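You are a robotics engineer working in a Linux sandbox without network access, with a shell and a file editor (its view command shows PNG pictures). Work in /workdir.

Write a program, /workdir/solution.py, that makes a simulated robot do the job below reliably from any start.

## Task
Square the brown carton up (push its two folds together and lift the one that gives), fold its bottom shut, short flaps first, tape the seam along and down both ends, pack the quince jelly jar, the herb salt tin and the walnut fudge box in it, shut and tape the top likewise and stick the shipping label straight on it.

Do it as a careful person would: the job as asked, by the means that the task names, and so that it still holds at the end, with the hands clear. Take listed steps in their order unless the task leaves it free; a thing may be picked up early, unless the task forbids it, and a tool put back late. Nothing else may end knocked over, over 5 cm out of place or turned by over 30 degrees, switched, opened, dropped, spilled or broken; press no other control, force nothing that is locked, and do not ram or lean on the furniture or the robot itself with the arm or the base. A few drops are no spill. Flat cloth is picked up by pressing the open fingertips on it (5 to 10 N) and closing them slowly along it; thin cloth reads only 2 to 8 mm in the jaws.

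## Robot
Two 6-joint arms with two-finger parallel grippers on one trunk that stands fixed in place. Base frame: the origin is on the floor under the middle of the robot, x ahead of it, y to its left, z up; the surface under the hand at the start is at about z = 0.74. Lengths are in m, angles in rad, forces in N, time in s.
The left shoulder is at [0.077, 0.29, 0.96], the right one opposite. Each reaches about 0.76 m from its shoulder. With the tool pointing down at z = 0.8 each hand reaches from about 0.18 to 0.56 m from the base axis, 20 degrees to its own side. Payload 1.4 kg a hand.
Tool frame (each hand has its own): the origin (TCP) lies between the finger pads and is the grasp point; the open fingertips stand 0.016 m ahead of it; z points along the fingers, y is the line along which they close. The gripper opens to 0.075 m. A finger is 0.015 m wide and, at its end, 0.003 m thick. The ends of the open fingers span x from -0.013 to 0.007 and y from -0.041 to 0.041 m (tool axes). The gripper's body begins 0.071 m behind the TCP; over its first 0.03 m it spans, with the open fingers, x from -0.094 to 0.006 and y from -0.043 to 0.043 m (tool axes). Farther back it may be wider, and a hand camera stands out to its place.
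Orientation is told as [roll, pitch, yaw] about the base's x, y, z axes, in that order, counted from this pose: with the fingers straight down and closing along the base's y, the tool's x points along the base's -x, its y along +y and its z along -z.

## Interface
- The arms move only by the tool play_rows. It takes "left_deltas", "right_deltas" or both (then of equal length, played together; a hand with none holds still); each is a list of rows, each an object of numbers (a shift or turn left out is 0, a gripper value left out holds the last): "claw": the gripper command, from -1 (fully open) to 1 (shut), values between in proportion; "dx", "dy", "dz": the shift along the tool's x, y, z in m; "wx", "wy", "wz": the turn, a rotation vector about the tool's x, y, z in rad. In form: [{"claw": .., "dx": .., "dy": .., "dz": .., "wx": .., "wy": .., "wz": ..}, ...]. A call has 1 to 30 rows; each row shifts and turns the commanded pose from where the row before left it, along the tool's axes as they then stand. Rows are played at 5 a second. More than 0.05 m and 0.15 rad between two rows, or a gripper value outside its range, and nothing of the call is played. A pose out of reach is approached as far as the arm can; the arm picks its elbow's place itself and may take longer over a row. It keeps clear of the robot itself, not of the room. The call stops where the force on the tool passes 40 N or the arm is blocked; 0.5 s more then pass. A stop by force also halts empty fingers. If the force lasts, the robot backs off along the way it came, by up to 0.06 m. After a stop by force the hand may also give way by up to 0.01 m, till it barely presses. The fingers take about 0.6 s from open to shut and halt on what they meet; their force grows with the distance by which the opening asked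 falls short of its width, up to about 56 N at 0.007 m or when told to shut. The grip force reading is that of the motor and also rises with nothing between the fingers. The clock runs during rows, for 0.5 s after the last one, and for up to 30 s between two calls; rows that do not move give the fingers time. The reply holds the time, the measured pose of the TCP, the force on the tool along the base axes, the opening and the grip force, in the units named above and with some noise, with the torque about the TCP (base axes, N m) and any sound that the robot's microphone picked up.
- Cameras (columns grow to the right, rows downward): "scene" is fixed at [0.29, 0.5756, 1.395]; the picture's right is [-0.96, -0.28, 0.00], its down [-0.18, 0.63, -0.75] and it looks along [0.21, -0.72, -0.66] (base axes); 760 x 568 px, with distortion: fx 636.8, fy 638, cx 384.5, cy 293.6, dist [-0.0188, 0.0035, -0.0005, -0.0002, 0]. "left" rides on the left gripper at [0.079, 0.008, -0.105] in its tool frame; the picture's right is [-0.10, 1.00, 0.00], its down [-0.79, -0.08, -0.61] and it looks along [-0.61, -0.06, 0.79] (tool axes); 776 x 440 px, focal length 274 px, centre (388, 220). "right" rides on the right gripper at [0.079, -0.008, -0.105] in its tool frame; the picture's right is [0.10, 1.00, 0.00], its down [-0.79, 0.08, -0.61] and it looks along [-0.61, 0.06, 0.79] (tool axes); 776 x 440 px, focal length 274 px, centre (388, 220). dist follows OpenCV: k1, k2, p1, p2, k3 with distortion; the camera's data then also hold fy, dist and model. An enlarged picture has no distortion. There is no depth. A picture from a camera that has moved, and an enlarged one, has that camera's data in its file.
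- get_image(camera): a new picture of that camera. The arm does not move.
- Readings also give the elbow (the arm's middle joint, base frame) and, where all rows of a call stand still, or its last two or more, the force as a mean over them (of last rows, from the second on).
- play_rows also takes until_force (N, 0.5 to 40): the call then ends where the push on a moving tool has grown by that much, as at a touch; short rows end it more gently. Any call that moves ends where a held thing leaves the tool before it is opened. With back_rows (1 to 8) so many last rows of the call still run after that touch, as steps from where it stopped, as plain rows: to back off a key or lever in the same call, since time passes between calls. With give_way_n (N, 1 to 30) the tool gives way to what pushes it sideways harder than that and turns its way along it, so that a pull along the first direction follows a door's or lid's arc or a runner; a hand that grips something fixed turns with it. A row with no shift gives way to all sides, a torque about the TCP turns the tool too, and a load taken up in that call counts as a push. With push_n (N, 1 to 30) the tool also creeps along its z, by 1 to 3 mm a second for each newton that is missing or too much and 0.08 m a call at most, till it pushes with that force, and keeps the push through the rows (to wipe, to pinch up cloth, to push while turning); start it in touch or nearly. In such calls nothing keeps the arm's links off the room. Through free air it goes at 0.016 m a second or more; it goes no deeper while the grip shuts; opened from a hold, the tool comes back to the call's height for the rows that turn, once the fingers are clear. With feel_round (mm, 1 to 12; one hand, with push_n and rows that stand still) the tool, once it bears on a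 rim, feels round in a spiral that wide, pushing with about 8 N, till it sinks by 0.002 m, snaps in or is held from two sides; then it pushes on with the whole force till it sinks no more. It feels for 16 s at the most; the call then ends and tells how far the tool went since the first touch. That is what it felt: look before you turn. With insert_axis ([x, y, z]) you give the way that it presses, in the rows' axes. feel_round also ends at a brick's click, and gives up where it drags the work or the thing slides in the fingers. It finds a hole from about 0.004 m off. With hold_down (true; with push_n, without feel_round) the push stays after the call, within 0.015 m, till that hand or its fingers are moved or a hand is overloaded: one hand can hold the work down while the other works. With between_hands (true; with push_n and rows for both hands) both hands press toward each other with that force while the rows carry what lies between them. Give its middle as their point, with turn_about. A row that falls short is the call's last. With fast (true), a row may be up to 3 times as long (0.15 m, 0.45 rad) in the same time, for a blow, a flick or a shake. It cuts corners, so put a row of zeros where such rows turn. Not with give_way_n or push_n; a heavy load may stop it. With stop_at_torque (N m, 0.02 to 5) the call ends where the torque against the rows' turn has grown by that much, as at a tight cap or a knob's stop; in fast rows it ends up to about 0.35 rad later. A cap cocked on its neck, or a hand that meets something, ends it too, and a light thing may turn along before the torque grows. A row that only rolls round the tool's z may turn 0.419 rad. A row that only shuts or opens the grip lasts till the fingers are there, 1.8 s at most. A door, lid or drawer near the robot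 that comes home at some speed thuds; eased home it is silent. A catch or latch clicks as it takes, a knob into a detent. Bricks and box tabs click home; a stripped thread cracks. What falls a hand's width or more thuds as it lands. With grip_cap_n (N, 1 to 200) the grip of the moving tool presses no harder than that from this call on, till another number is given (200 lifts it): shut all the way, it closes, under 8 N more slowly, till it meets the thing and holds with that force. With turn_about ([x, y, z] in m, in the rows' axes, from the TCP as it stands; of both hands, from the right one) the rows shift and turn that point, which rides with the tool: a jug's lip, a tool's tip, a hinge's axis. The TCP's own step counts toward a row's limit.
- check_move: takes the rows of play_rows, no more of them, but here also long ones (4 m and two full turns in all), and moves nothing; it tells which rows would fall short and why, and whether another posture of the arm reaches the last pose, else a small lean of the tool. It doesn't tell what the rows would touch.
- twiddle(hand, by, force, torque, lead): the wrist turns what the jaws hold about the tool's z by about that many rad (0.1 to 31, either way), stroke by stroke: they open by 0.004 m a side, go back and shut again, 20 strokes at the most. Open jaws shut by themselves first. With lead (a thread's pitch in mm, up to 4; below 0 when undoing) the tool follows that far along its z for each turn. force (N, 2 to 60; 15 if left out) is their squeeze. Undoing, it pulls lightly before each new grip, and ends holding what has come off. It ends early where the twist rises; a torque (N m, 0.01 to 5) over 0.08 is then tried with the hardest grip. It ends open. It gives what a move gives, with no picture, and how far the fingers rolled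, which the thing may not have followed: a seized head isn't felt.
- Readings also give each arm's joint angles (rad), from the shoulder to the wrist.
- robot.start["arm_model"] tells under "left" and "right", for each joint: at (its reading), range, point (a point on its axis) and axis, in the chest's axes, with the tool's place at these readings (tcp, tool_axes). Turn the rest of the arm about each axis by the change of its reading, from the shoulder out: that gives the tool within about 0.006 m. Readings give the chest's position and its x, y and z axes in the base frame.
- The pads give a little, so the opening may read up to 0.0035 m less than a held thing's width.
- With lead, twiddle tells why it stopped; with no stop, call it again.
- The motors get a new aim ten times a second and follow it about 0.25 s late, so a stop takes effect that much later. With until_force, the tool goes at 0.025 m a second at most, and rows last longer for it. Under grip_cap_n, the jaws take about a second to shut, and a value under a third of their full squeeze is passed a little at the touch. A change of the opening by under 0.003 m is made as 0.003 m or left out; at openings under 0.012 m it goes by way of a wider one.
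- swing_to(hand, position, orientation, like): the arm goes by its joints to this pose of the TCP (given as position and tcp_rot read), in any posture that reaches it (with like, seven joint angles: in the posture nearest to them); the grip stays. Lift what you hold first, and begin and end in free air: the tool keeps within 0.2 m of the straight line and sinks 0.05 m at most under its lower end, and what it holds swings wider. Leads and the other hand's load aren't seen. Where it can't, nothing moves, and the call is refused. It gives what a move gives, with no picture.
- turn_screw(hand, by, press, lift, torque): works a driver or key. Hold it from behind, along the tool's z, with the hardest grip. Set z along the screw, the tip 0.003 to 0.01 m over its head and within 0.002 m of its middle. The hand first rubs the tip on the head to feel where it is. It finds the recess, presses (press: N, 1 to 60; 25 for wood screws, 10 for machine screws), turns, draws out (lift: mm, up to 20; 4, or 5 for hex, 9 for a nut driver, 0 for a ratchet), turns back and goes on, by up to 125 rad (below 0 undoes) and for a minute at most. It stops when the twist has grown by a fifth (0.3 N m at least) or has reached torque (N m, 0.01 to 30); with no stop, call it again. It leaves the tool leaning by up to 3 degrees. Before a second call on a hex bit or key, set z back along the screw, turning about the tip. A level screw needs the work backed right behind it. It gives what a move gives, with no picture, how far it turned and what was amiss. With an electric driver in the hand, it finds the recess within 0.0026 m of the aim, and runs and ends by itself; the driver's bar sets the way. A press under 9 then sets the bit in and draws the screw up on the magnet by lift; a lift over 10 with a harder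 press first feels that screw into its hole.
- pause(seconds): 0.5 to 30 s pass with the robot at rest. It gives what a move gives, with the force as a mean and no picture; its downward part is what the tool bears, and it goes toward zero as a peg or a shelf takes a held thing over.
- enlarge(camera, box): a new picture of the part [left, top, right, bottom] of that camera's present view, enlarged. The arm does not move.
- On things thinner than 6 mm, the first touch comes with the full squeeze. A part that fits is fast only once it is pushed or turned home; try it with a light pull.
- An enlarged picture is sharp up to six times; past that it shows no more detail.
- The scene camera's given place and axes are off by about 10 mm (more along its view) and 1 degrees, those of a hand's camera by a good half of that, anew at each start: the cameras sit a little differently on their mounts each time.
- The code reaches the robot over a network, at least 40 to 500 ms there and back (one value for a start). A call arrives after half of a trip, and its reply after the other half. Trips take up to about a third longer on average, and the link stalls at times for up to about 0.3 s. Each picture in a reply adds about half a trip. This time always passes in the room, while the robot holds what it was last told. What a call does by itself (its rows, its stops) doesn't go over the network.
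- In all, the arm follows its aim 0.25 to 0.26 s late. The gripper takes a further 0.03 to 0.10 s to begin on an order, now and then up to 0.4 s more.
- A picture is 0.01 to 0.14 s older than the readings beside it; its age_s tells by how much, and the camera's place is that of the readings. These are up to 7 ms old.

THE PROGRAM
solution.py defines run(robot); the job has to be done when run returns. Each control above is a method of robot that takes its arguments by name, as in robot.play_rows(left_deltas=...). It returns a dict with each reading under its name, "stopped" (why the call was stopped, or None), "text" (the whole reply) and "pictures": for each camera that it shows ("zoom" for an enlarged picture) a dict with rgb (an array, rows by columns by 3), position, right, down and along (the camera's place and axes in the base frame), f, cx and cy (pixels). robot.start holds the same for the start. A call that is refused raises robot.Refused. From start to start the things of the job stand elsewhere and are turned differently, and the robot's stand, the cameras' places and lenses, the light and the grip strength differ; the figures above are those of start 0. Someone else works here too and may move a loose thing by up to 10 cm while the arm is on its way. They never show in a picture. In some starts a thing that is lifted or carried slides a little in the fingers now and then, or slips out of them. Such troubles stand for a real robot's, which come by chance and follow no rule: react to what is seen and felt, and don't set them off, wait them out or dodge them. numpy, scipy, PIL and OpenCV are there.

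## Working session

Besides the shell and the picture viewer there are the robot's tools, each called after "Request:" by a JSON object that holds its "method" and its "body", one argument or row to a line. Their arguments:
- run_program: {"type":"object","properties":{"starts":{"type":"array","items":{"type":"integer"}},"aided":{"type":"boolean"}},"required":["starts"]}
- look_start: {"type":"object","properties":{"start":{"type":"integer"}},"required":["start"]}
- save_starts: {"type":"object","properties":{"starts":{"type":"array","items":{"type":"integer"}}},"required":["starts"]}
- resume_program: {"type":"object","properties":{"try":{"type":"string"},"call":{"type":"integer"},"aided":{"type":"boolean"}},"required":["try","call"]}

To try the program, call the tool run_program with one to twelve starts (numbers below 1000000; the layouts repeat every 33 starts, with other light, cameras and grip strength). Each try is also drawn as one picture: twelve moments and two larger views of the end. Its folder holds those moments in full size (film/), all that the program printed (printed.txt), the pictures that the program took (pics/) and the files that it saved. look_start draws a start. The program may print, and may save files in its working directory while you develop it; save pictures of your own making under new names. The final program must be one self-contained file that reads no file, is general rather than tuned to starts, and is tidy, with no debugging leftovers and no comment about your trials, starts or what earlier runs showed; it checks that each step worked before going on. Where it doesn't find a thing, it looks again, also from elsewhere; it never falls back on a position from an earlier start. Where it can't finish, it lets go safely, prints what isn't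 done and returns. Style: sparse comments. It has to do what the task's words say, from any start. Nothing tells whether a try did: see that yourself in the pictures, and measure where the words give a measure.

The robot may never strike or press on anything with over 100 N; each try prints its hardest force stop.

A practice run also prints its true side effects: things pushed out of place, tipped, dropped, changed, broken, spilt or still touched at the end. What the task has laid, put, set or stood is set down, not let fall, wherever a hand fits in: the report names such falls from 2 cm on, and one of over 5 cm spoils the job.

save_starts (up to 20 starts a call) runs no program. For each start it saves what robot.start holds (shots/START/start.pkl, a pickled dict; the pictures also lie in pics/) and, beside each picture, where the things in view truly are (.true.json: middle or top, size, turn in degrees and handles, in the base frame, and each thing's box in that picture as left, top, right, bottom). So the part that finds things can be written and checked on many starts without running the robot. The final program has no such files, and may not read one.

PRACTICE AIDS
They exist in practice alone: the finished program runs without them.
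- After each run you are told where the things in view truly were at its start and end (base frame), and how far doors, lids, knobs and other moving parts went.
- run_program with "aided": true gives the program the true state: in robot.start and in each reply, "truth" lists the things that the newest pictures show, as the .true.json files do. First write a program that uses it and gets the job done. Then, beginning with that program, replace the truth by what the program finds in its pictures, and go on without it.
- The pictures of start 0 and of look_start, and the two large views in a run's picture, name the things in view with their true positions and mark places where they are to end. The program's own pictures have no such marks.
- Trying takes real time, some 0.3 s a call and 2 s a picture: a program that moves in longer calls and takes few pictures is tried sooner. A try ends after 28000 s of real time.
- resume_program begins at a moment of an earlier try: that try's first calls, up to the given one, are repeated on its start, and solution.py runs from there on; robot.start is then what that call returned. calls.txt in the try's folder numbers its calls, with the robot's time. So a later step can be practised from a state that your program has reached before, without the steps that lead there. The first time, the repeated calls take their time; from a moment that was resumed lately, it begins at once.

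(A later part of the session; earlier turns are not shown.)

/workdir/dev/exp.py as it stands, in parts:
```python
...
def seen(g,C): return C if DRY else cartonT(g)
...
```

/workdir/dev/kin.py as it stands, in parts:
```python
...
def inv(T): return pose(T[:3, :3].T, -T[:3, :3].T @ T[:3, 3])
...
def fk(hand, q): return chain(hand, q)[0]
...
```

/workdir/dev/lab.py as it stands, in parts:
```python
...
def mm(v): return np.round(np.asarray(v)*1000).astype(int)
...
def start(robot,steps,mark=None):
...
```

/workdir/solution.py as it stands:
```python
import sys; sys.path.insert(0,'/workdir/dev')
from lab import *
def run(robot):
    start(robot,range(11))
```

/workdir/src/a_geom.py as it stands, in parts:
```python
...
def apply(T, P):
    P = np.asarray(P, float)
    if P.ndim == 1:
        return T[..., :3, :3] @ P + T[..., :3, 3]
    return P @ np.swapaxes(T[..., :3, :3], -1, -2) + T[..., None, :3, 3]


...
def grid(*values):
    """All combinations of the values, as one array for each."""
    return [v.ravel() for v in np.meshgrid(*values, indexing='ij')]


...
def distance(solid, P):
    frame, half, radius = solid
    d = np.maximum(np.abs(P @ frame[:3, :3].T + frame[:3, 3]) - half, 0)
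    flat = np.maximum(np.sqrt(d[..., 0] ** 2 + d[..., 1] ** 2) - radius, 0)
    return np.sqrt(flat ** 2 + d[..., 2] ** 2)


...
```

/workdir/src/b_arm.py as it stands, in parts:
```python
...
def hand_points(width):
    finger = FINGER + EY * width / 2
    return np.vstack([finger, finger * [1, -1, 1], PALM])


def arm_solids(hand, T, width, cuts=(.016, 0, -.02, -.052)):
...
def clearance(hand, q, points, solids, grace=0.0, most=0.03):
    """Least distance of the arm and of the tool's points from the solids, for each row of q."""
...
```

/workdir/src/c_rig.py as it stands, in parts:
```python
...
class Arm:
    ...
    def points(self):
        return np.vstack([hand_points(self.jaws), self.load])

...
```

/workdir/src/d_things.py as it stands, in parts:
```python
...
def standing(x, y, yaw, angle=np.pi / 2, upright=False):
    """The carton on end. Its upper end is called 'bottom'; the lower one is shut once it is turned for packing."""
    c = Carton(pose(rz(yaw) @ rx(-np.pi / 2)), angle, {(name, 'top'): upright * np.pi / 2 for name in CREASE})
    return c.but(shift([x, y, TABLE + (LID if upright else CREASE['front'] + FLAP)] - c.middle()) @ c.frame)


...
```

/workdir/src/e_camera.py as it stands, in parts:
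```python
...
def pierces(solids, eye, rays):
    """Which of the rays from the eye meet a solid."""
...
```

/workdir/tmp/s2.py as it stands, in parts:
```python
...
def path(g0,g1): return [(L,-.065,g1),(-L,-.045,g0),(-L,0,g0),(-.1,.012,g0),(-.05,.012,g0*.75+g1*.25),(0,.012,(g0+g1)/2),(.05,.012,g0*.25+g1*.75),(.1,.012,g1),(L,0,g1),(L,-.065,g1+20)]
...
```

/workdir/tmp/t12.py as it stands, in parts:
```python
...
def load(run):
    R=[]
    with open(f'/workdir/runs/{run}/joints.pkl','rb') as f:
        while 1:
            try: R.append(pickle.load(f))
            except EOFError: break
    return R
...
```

View /workdir/tmp/m.png

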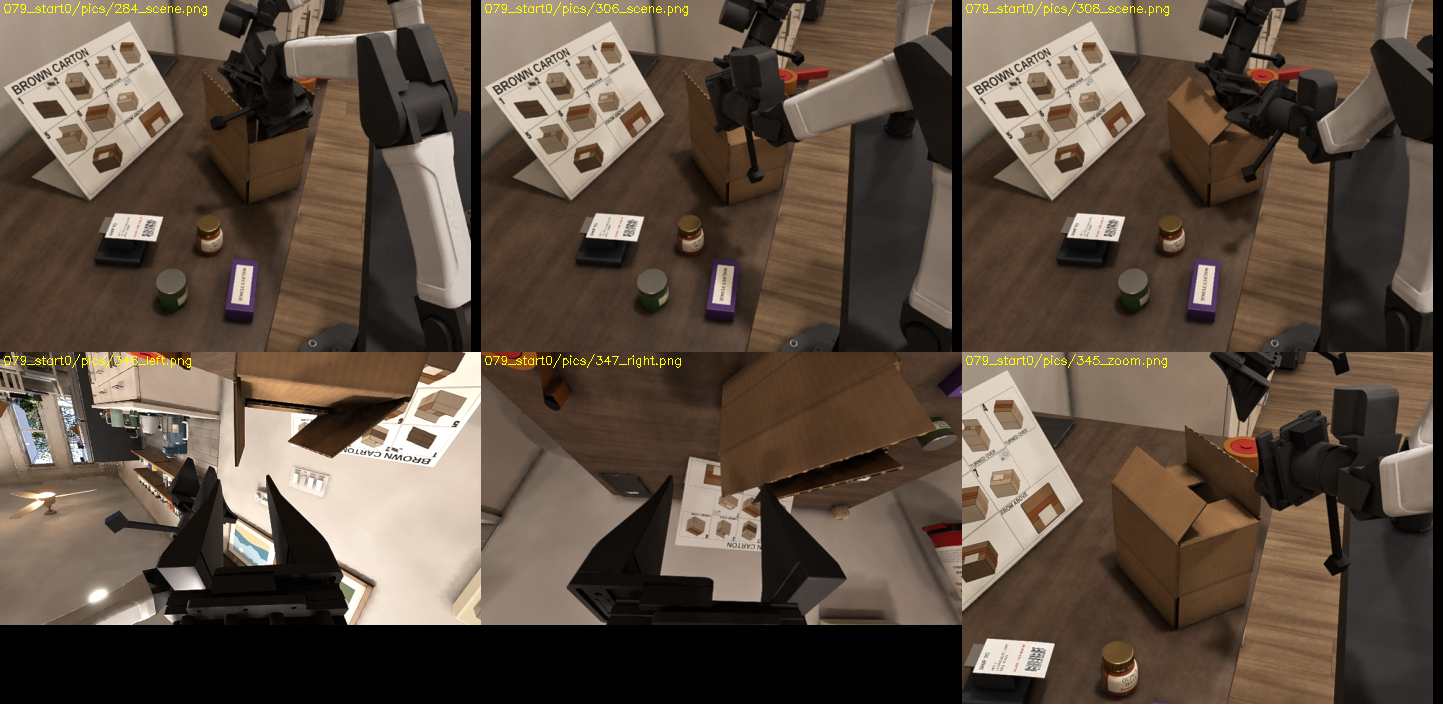

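```bash
cd /workdir; cat > tmp/t19.py <<'E'
import sys; sys.path.insert(0,'/workdir/dev')
from lab import *
S=[pickle.load(open(f'/workdir/shots/{n}/start.pkl','rb')) for n in range(33)]
eyes=np.array([s['pictures']['scene']['position'] for s in S]); print(eyes.round(2).tolist())
lens={h:Arm(h,S[0]).lens for h in HANDS}
P=np.vstack([standing(*SPOT[False]).points()[::9],standing(*SPOT[True],upright=True).points()[::9]])
for h in HANDS:
  out=[]
  for q in np.array(grid([-.4,-.2,0,.2,.4],[-.1,-.4,-.7,-1.],[1.3,1.7,2.0,2.3],[.5,.8,1.1,1.3],[1.57,1.97],[0,.6,-.6])).T:
    T=fk(h,q)
    if T[0,3]<.19 or T[2,3]<.96 or clearance(h,q[None],hand_points(OPEN),FIXTURES,most=.05)[0]<.035: continue
    Y=apply(inv(T@lens[h]),P); seen=(np.abs(Y[:,:2])<Y[:,2:]*[1.35,.78]).all(1)
    if seen.mean()<.75: continue
    sol=list(arm_solids(h,T,OPEN).values()); hid=np.array([pierces(sol,e,P-e).mean() for e in eyes])
    out.append((hid.mean(),hid.max(),seen.mean(),q,mm(T[:3,3]),T[:3,2].round(2)))
  out.sort(key=lambda o:o[0]); print(h,len(out))
  for o in out[:10]: print('  %.3f %.2f seen %.2f'%o[:3],*o[3:])
  T=REST[h]; sol=list(arm_solids(h,T,OPEN).values()); hid=np.array([pierces(sol,e,P-e).mean() for e in eyes]); Y=apply(inv(T@lens[h]),P); print('  now',hid.round(1),(np.abs(Y[:,:2])<Y[:,2:]*[1.35,.78]).all(1).mean(),mm(T[:3,3]))
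E
time python tmp/t19.py; cat tmp/ed.py
```

```text
[[0.29, 0.58, 1.4], [0.24, -0.68, 1.36], [-0.08, -0.88, 1.68], [0.2, -0.77, 1.42], [0.35, 0.41, 1.5], [0.16, 0.72, 1.94], [0.05, -0.8, 1.64], [0.22, -0.7, 1.52], [0.06, 0.59, 1.32], [0.12, -0.66, 1.39], [0.17, -0.76, 1.46], [0.38, 0.65, 1.58], [0.18, -0.72, 1.38], [-0.06, -0.83, 1.68], [0.22, 0.65, 1.58], [-0.02, 0.61, 1.98], [0.09, 0.44, 1.64], [0.12, 0.41, 1.68], [0.1, -1.06, 1.69], [0.31, -0.58, 1.48], [-0.05, -0.86, 1.65], [0.04, -0.96, 1.49], [0.42, -0.77, 1.42], [0.34, 0.7, 1.57], [0.61, 0.65, 1.5], [0.19, -0.77, 1.35], [0.12, 0.49, 1.66], [0.15, -0.61, 1.38], [0.28, 0.6, 1.6], [0.41, 0.64, 1.57], [0.3, -0.78, 1.39], [0.15, 0.54, 1.58], [0.34, 0.6, 1.61]]
left 177
  0.008 0.26 seen 1.00 [ 0.4  -1.    2.    1.1   1.57 -0.6 ] [ 218  260 1133] [ 0.79 -0.34 -0.5 ]
  0.010 0.29 seen 0.76 [ 0.4  -1.    1.7   1.1   1.57 -0.6 ] [ 194  270 1239] [ 0.9  -0.38 -0.23]
  0.013 0.31 seen 0.84 [-0.4  -0.1   2.    1.3   1.57 -0.6 ] [229 399 963] [-0.05 -0.02 -1.  ]
  0.015 0.47 seen 0.89 [-0.4  -0.4   2.    1.3   1.57 -0.6 ] [ 222  395 1014] [ 0.22  0.09 -0.97]
  0.016 0.48 seen 0.80 [ 0.2  -1.    1.7   1.1   1.57 -0.6 ] [ 198  297 1239] [ 0.95 -0.19 -0.23]
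  0.016 0.53 seen 1.00 [ 0.2  -1.    2.    1.1   1.57 -0.6 ] [ 222  292 1133] [ 0.85 -0.17 -0.5 ]
  0.017 0.29 seen 1.00 [ 0.   -0.7   1.7   1.3   1.57 -0.6 ] [ 239  325 1158] [ 0.75 -0.   -0.67]
  0.017 0.23 seen 0.81 [ 0.4  -1.    2.    0.8   1.57 -0.6 ] [ 251  246 1195] [ 0.9  -0.38 -0.23]
  0.017 0.16 seen 0.95 [ 0.4  -0.7   1.7   1.3   1.57  0.  ] [ 220  232 1152] [ 0.69 -0.29 -0.67]
  0.017 0.50 seen 0.86 [-0.2  -0.7   1.7   1.3   1.57 -0.6 ] [ 230  360 1158] [ 0.73  0.15 -0.67]
  now [1.  0.  0.  0.  0.  0.1 0.  0.  0.2 0.  0.  0.4 0.  0.  0.8 0.  0.  0.  0.  0.  0.  0.  0.  0.6 0.  0.  0.  0.  0.5 0.3 0.  0.6 0.3] 0.49074074074074076 [ 363  300 1039]
right 268
  0.000 0.00 seen 0.94 [ 0.4  -0.1   1.3   1.3   1.97 -0.6 ] [ 372 -264 1171] [ 0.66 -0.14 -0.74]
  0.000 0.00 seen 0.97 [ 0.4  -0.4   1.7   1.3   1.57  0.6 ] [ 262 -187 1102] [ 0.47  0.2  -0.86]
  0.000 0.00 seen 0.90 [ 0.4  -0.7   2.    1.1   1.57  0.6 ] [ 239 -197 1084] [ 0.62  0.26 -0.74]
  0.000 0.00 seen 1.00 [ 0.4  -0.7   2.    1.3   1.57  0.6 ] [ 200 -214 1061] [ 0.47  0.2  -0.86]
  0.000 0.01 seen 1.00 [ 0.4  -0.7   2.    1.3   1.57  0.  ] [ 204 -239 1057] [ 0.47  0.2  -0.86]
  0.001 0.01 seen 0.81 [ 0.4  -0.7   2.    1.1   1.57  0.  ] [ 244 -222 1078] [ 0.62  0.26 -0.74]
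  0.001 0.01 seen 0.99 [ 0.4  -0.7   2.    1.3   1.57 -0.6 ] [ 219 -260 1061] [ 0.47  0.2  -0.86]
  0.001 0.01 seen 0.77 [ 0.2  -0.7   1.7   1.3   1.57 -0.6 ] [ 240 -289 1158] [ 0.73  0.15 -0.67]
  0.001 0.01 seen 0.94 [ 0.4  -0.4   1.7   1.3   1.57  0.  ] [ 266 -213 1098] [ 0.47  0.2  -0.86]
  0.001 0.01 seen 0.85 [ 0.4  -0.4   1.7   1.3   1.57 -0.6 ] [ 281 -233 1102] [ 0.47  0.2  -0.86]
  now [0.  0.1 0.1 0.1 0.  0.  0.2 0.3 0.  0.1 0.1 0.  0.1 0.2 0.  0.  0.  0.  0.1 0.4 0.1 0.  0.1 0.  0.  0.  0.  0.1 0.  0.  0.1 0.  0. ] 0.8518518518518519 [ 363 -300 1039]
def edit(f,*pairs):
    s=open(f).read()
    for a,b in pairs:
        assert s.count(a)==1,(f,a,s.count(a))
        s=s.replace(a,b)
    open(f,'w').write(s)
def cut(f,a,b,new):
    """replace from the start of a up to the start of b (b=None: end)"""
    s=open(f).read(); assert s.count(a)==1,(f,a,s.count(a)); i=s.index(a); j=len(s) if b is None else s.index(b,i+1)
    open(f,'w').write(s[:i]+new+s[j:])
real	0m22.895s
user	0m22.557s
sys	0m0.208s
```

```bash
cd /workdir; cp -r src tmp/src_bak3; cat > tmp/t19.py <<'E'
import sys; sys.path.insert(0,'/workdir/dev')
from lab import *
S=[pickle.load(open(f'/workdir/shots/{n}/start.pkl','rb')) for n in range(33)]
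eyes=np.array([s['pictures']['scene']['position'] for s in S])
lens={h:Arm(h,S[0]).lens for h in HANDS}
P=np.vstack([standing(*SPOT[False]).points()[::9],standing(*SPOT[True],upright=True).points()[::9]])
for h,qs in (('left',[[.3,-.75,1.8,1.3,1.57,-.3],[.2,-.75,1.85,1.25,1.57,-.5],[.3,-.7,1.8,1.3,1.57,-.6],[0,-.7,1.8,1.3,1.57,-.6]]),('right',[[.15,-.6,1.85,1.3,1.57,.3],[.1,-.7,1.85,1.25,1.57,0],[.2,-.7,1.85,1.25,1.57,0],[0,-.7,1.8,1.3,1.57,.3]])):
  for q in np.array(qs):
    T=fk(h,q); Y=apply(inv(T@lens[h]),P); seen=(np.abs(Y[:,:2])<Y[:,2:]*[1.35,.78]).all(1); sol=list(arm_solids(h,T,OPEN).values()); hid=np.array([pierces(sol,e,P-e).mean() for e in eyes])
    own=[s for s in sol if distance(s,(T@lens[h])[:3,3])>.012]; e=(T@lens[h])[:3,3]
    print(h,q,f'hid {hid.mean():.3f} {hid.max():.2f} seen {seen.mean():.2f} own {pierces(own,e,P-e).mean():.2f}',mm(T[:3,3]),mm(e),clearance(h,q[None],hand_points(OPEN),FIXTURES,most=.08))
E
python tmp/t19.py; cat dev/dry.py; cat tmp/dall.py
```

```text
left [ 0.3  -0.75  1.8   1.3   1.57 -0.3 ] hid 0.016 0.42 seen 1.00 own 0.01 [ 220  264 1128] [ 109  330 1151] [0.08]
left [ 0.2  -0.75  1.85  1.25  1.57 -0.5 ] hid 0.019 0.50 seen 1.00 own 0.07 [ 236  286 1121] [ 126  353 1149] [0.08]
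left [ 0.3  -0.7   1.8   1.3   1.57 -0.6 ] hid 0.024 0.42 seen 1.00 own 0.19 [ 236  272 1125] [ 140  354 1162] [0.08]
left [ 0.   -0.7   1.8   1.3   1.57 -0.6 ] hid 0.024 0.61 seen 1.00 own 0.09 [ 236  325 1125] [ 120  375 1162] [0.08]
right [ 0.15 -0.6   1.85  1.3   1.57  0.3 ] hid 0.005 0.06 seen 0.96 own 0.00 [ 239 -260 1089] [ 115 -262 1132] [0.08]
right [ 0.1  -0.7   1.85  1.25  1.57  0.  ] hid 0.005 0.08 seen 0.79 own 0.00 [ 238 -282 1110] [ 110 -303 1133] [0.08]
right [ 0.2  -0.7   1.85  1.25  1.57  0.  ] hid 0.002 0.02 seen 0.81 own 0.00 [ 235 -264 1110] [ 110 -298 1133] [0.08]
right [ 0.   -0.7   1.8   1.3   1.57  0.3 ] hid 0.005 0.07 seen 0.60 own 0.00 [ 232 -287 1121] [ 103 -271 1144] [0.08]
"""dry run: python3 dev/dry.py START  (kinematic dummy, blank pictures)"""
import sys,os,json,pickle,runpy; sys.path.insert(0,'/workdir/dev')
from kin import *
class Dummy:
    class Refused(Exception): pass
    def __init__(s,n):
        s.start=pickle.load(open(f'/workdir/shots/{n}/start.pkl','rb')); T={}
        for c in ['scene','left','right']:
            for t in json.load(open(f'/workdir/shots/{n}/pics/000_{c}.true.json'))['things']: T[t['name']]=t
        s.start['truth']=list(T.values()); s.n=n
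        s.T={h:pose(rpy(s.start[h+'_tcp_rot']),s.start[h+'_position']) for h in SIDE}; s.t=0; s.w={h:.075 for h in SIDE}
        s.X={}
        for h in SIDE:
            p=s.start['pictures'][h]; s.X[h]=inv(s.T[h])@pose(np.c_[p['right'],p['down'],p['along']],p['position'])
    def reply(s):
        r=dict(stopped=None,text='',time=round(s.t,1),pictures={})
        for h in SIDE:
            r[h+'_position']=list(s.T[h][:3,3]); r[h+'_tcp_rot']=list(Rotation.from_matrix(s.T[h][:3,:3]@DOWN).as_euler('xyz'))
            r[h+'_force']=[0,0,0]; r[h+'_moment']=[0,0,0]; r[h+'_width']=s.w[h]; r[h+'_grip_force']=0
        return r
    def play_rows(s,left_deltas=None,right_deltas=None,**k):
        for h,rows in (('left',left_deltas),('right',right_deltas)):
            for r in rows or []:
                v=np.array([r.get(k,0) for k in ('dx','dy','dz','wx','wy','wz')]); s.T[h]=s.T[h]@pose(rotv(v[3:]),v[:3])
                if 'claw' in r: s.w[h]=round((1-r['claw'])*.0375,4)
        s.t+=.7+.2*len(left_deltas or right_deltas); return s.reply()
    def swing_to(s,hand,position,orientation): s.T[hand]=pose(rpy(orientation),position); s.t+=2; return s.reply()
    def check_move(s,**k): return dict(text='',stopped=None)
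    def pause(s,seconds): s.t+=seconds; return s.reply()
    def get_image(s,camera):
        p=dict(s.start['pictures'][camera])
        if camera in SIDE:
            C=s.T[camera]@s.X[camera]; p.update(position=C[:3,3],right=C[:3,0],down=C[:3,1],along=C[:3,2])
        return dict(stopped=None,text='',pictures={camera:p})
    def enlarge(s,camera,box): return dict(stopped=None,text='',pictures={'zoom':s.get_image(camera)['pictures'][camera]})
if __name__=='__main__':
    os.makedirs('/tmp/dry',exist_ok=True); os.chdir('/tmp/dry'); os.environ['DRY']='1'
    d=Dummy(int(sys.argv[1])); runpy.run_path('/workdir/solution.py')['run'](d); print('dry ok',d.t)
"""dry runs over layouts: python tmp/dall.py steps(comma) layouts..."""
import sys,os; os.environ['DRY']='1'; os.environ['OMP_NUM_THREADS']='1'; os.environ['OPENBLAS_NUM_THREADS']='1'; sys.path.insert(0,'/workdir/dev')
import io,contextlib,multiprocessing,traceback
from dry import Dummy
from lab import *
import lab
OPT['quiet']=True
def spy(name,f):
    o=getattr(lab,name)
    def w(*a,**k):
        r=o(*a,**k); t=f(r,*a)
        if t: print(' ',t)
        return r
    setattr(lab,name,w)
spy('slide_flat',lambda r,g,D:f"slide{mm(D[:2,3]-g.c0[:2,3])}{deg(wrap(heading(D[:3,0])-heading(g.c0[:3,0]))):.0f}")
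spy('flat_goal',lambda r,g:setattr(g,'c0',g.carton.frame))
spy('put_down',lambda r,g,h,G:f"{g.cur}{mm(G[:2,3])}"+(f"{deg(heading(G[:3,0])):.0f}" if g.cur=='gun' else '') if caller(3)!='lay_strip' and caller(3)!='return_gun' else 0)
def one(n):
    f=io.StringIO(); t=time.time(); d=Dummy(n)
    with contextlib.redirect_stdout(f):
        try: start(d,eval(sys.argv[1]))
        except Exception: print('EXC',traceback.format_exc()[-400:])
    L=[]
    for l in f.getvalue().split('\n'):
        l=l.strip().split(' z=')[0]
        if l and l not in L and not any(k in l for k in os.environ.get('SKIP','zzz').split(',')): L.append(l)
    return f'{n} ({time.time()-t:.0f}s,{d.t:.0f}s): '+'; '.join(L)
with multiprocessing.Pool(2) as p:
    for r in p.imap(one,list(map(int,sys.argv[2:])) or range(33)): print(r[:420],flush=True)
```

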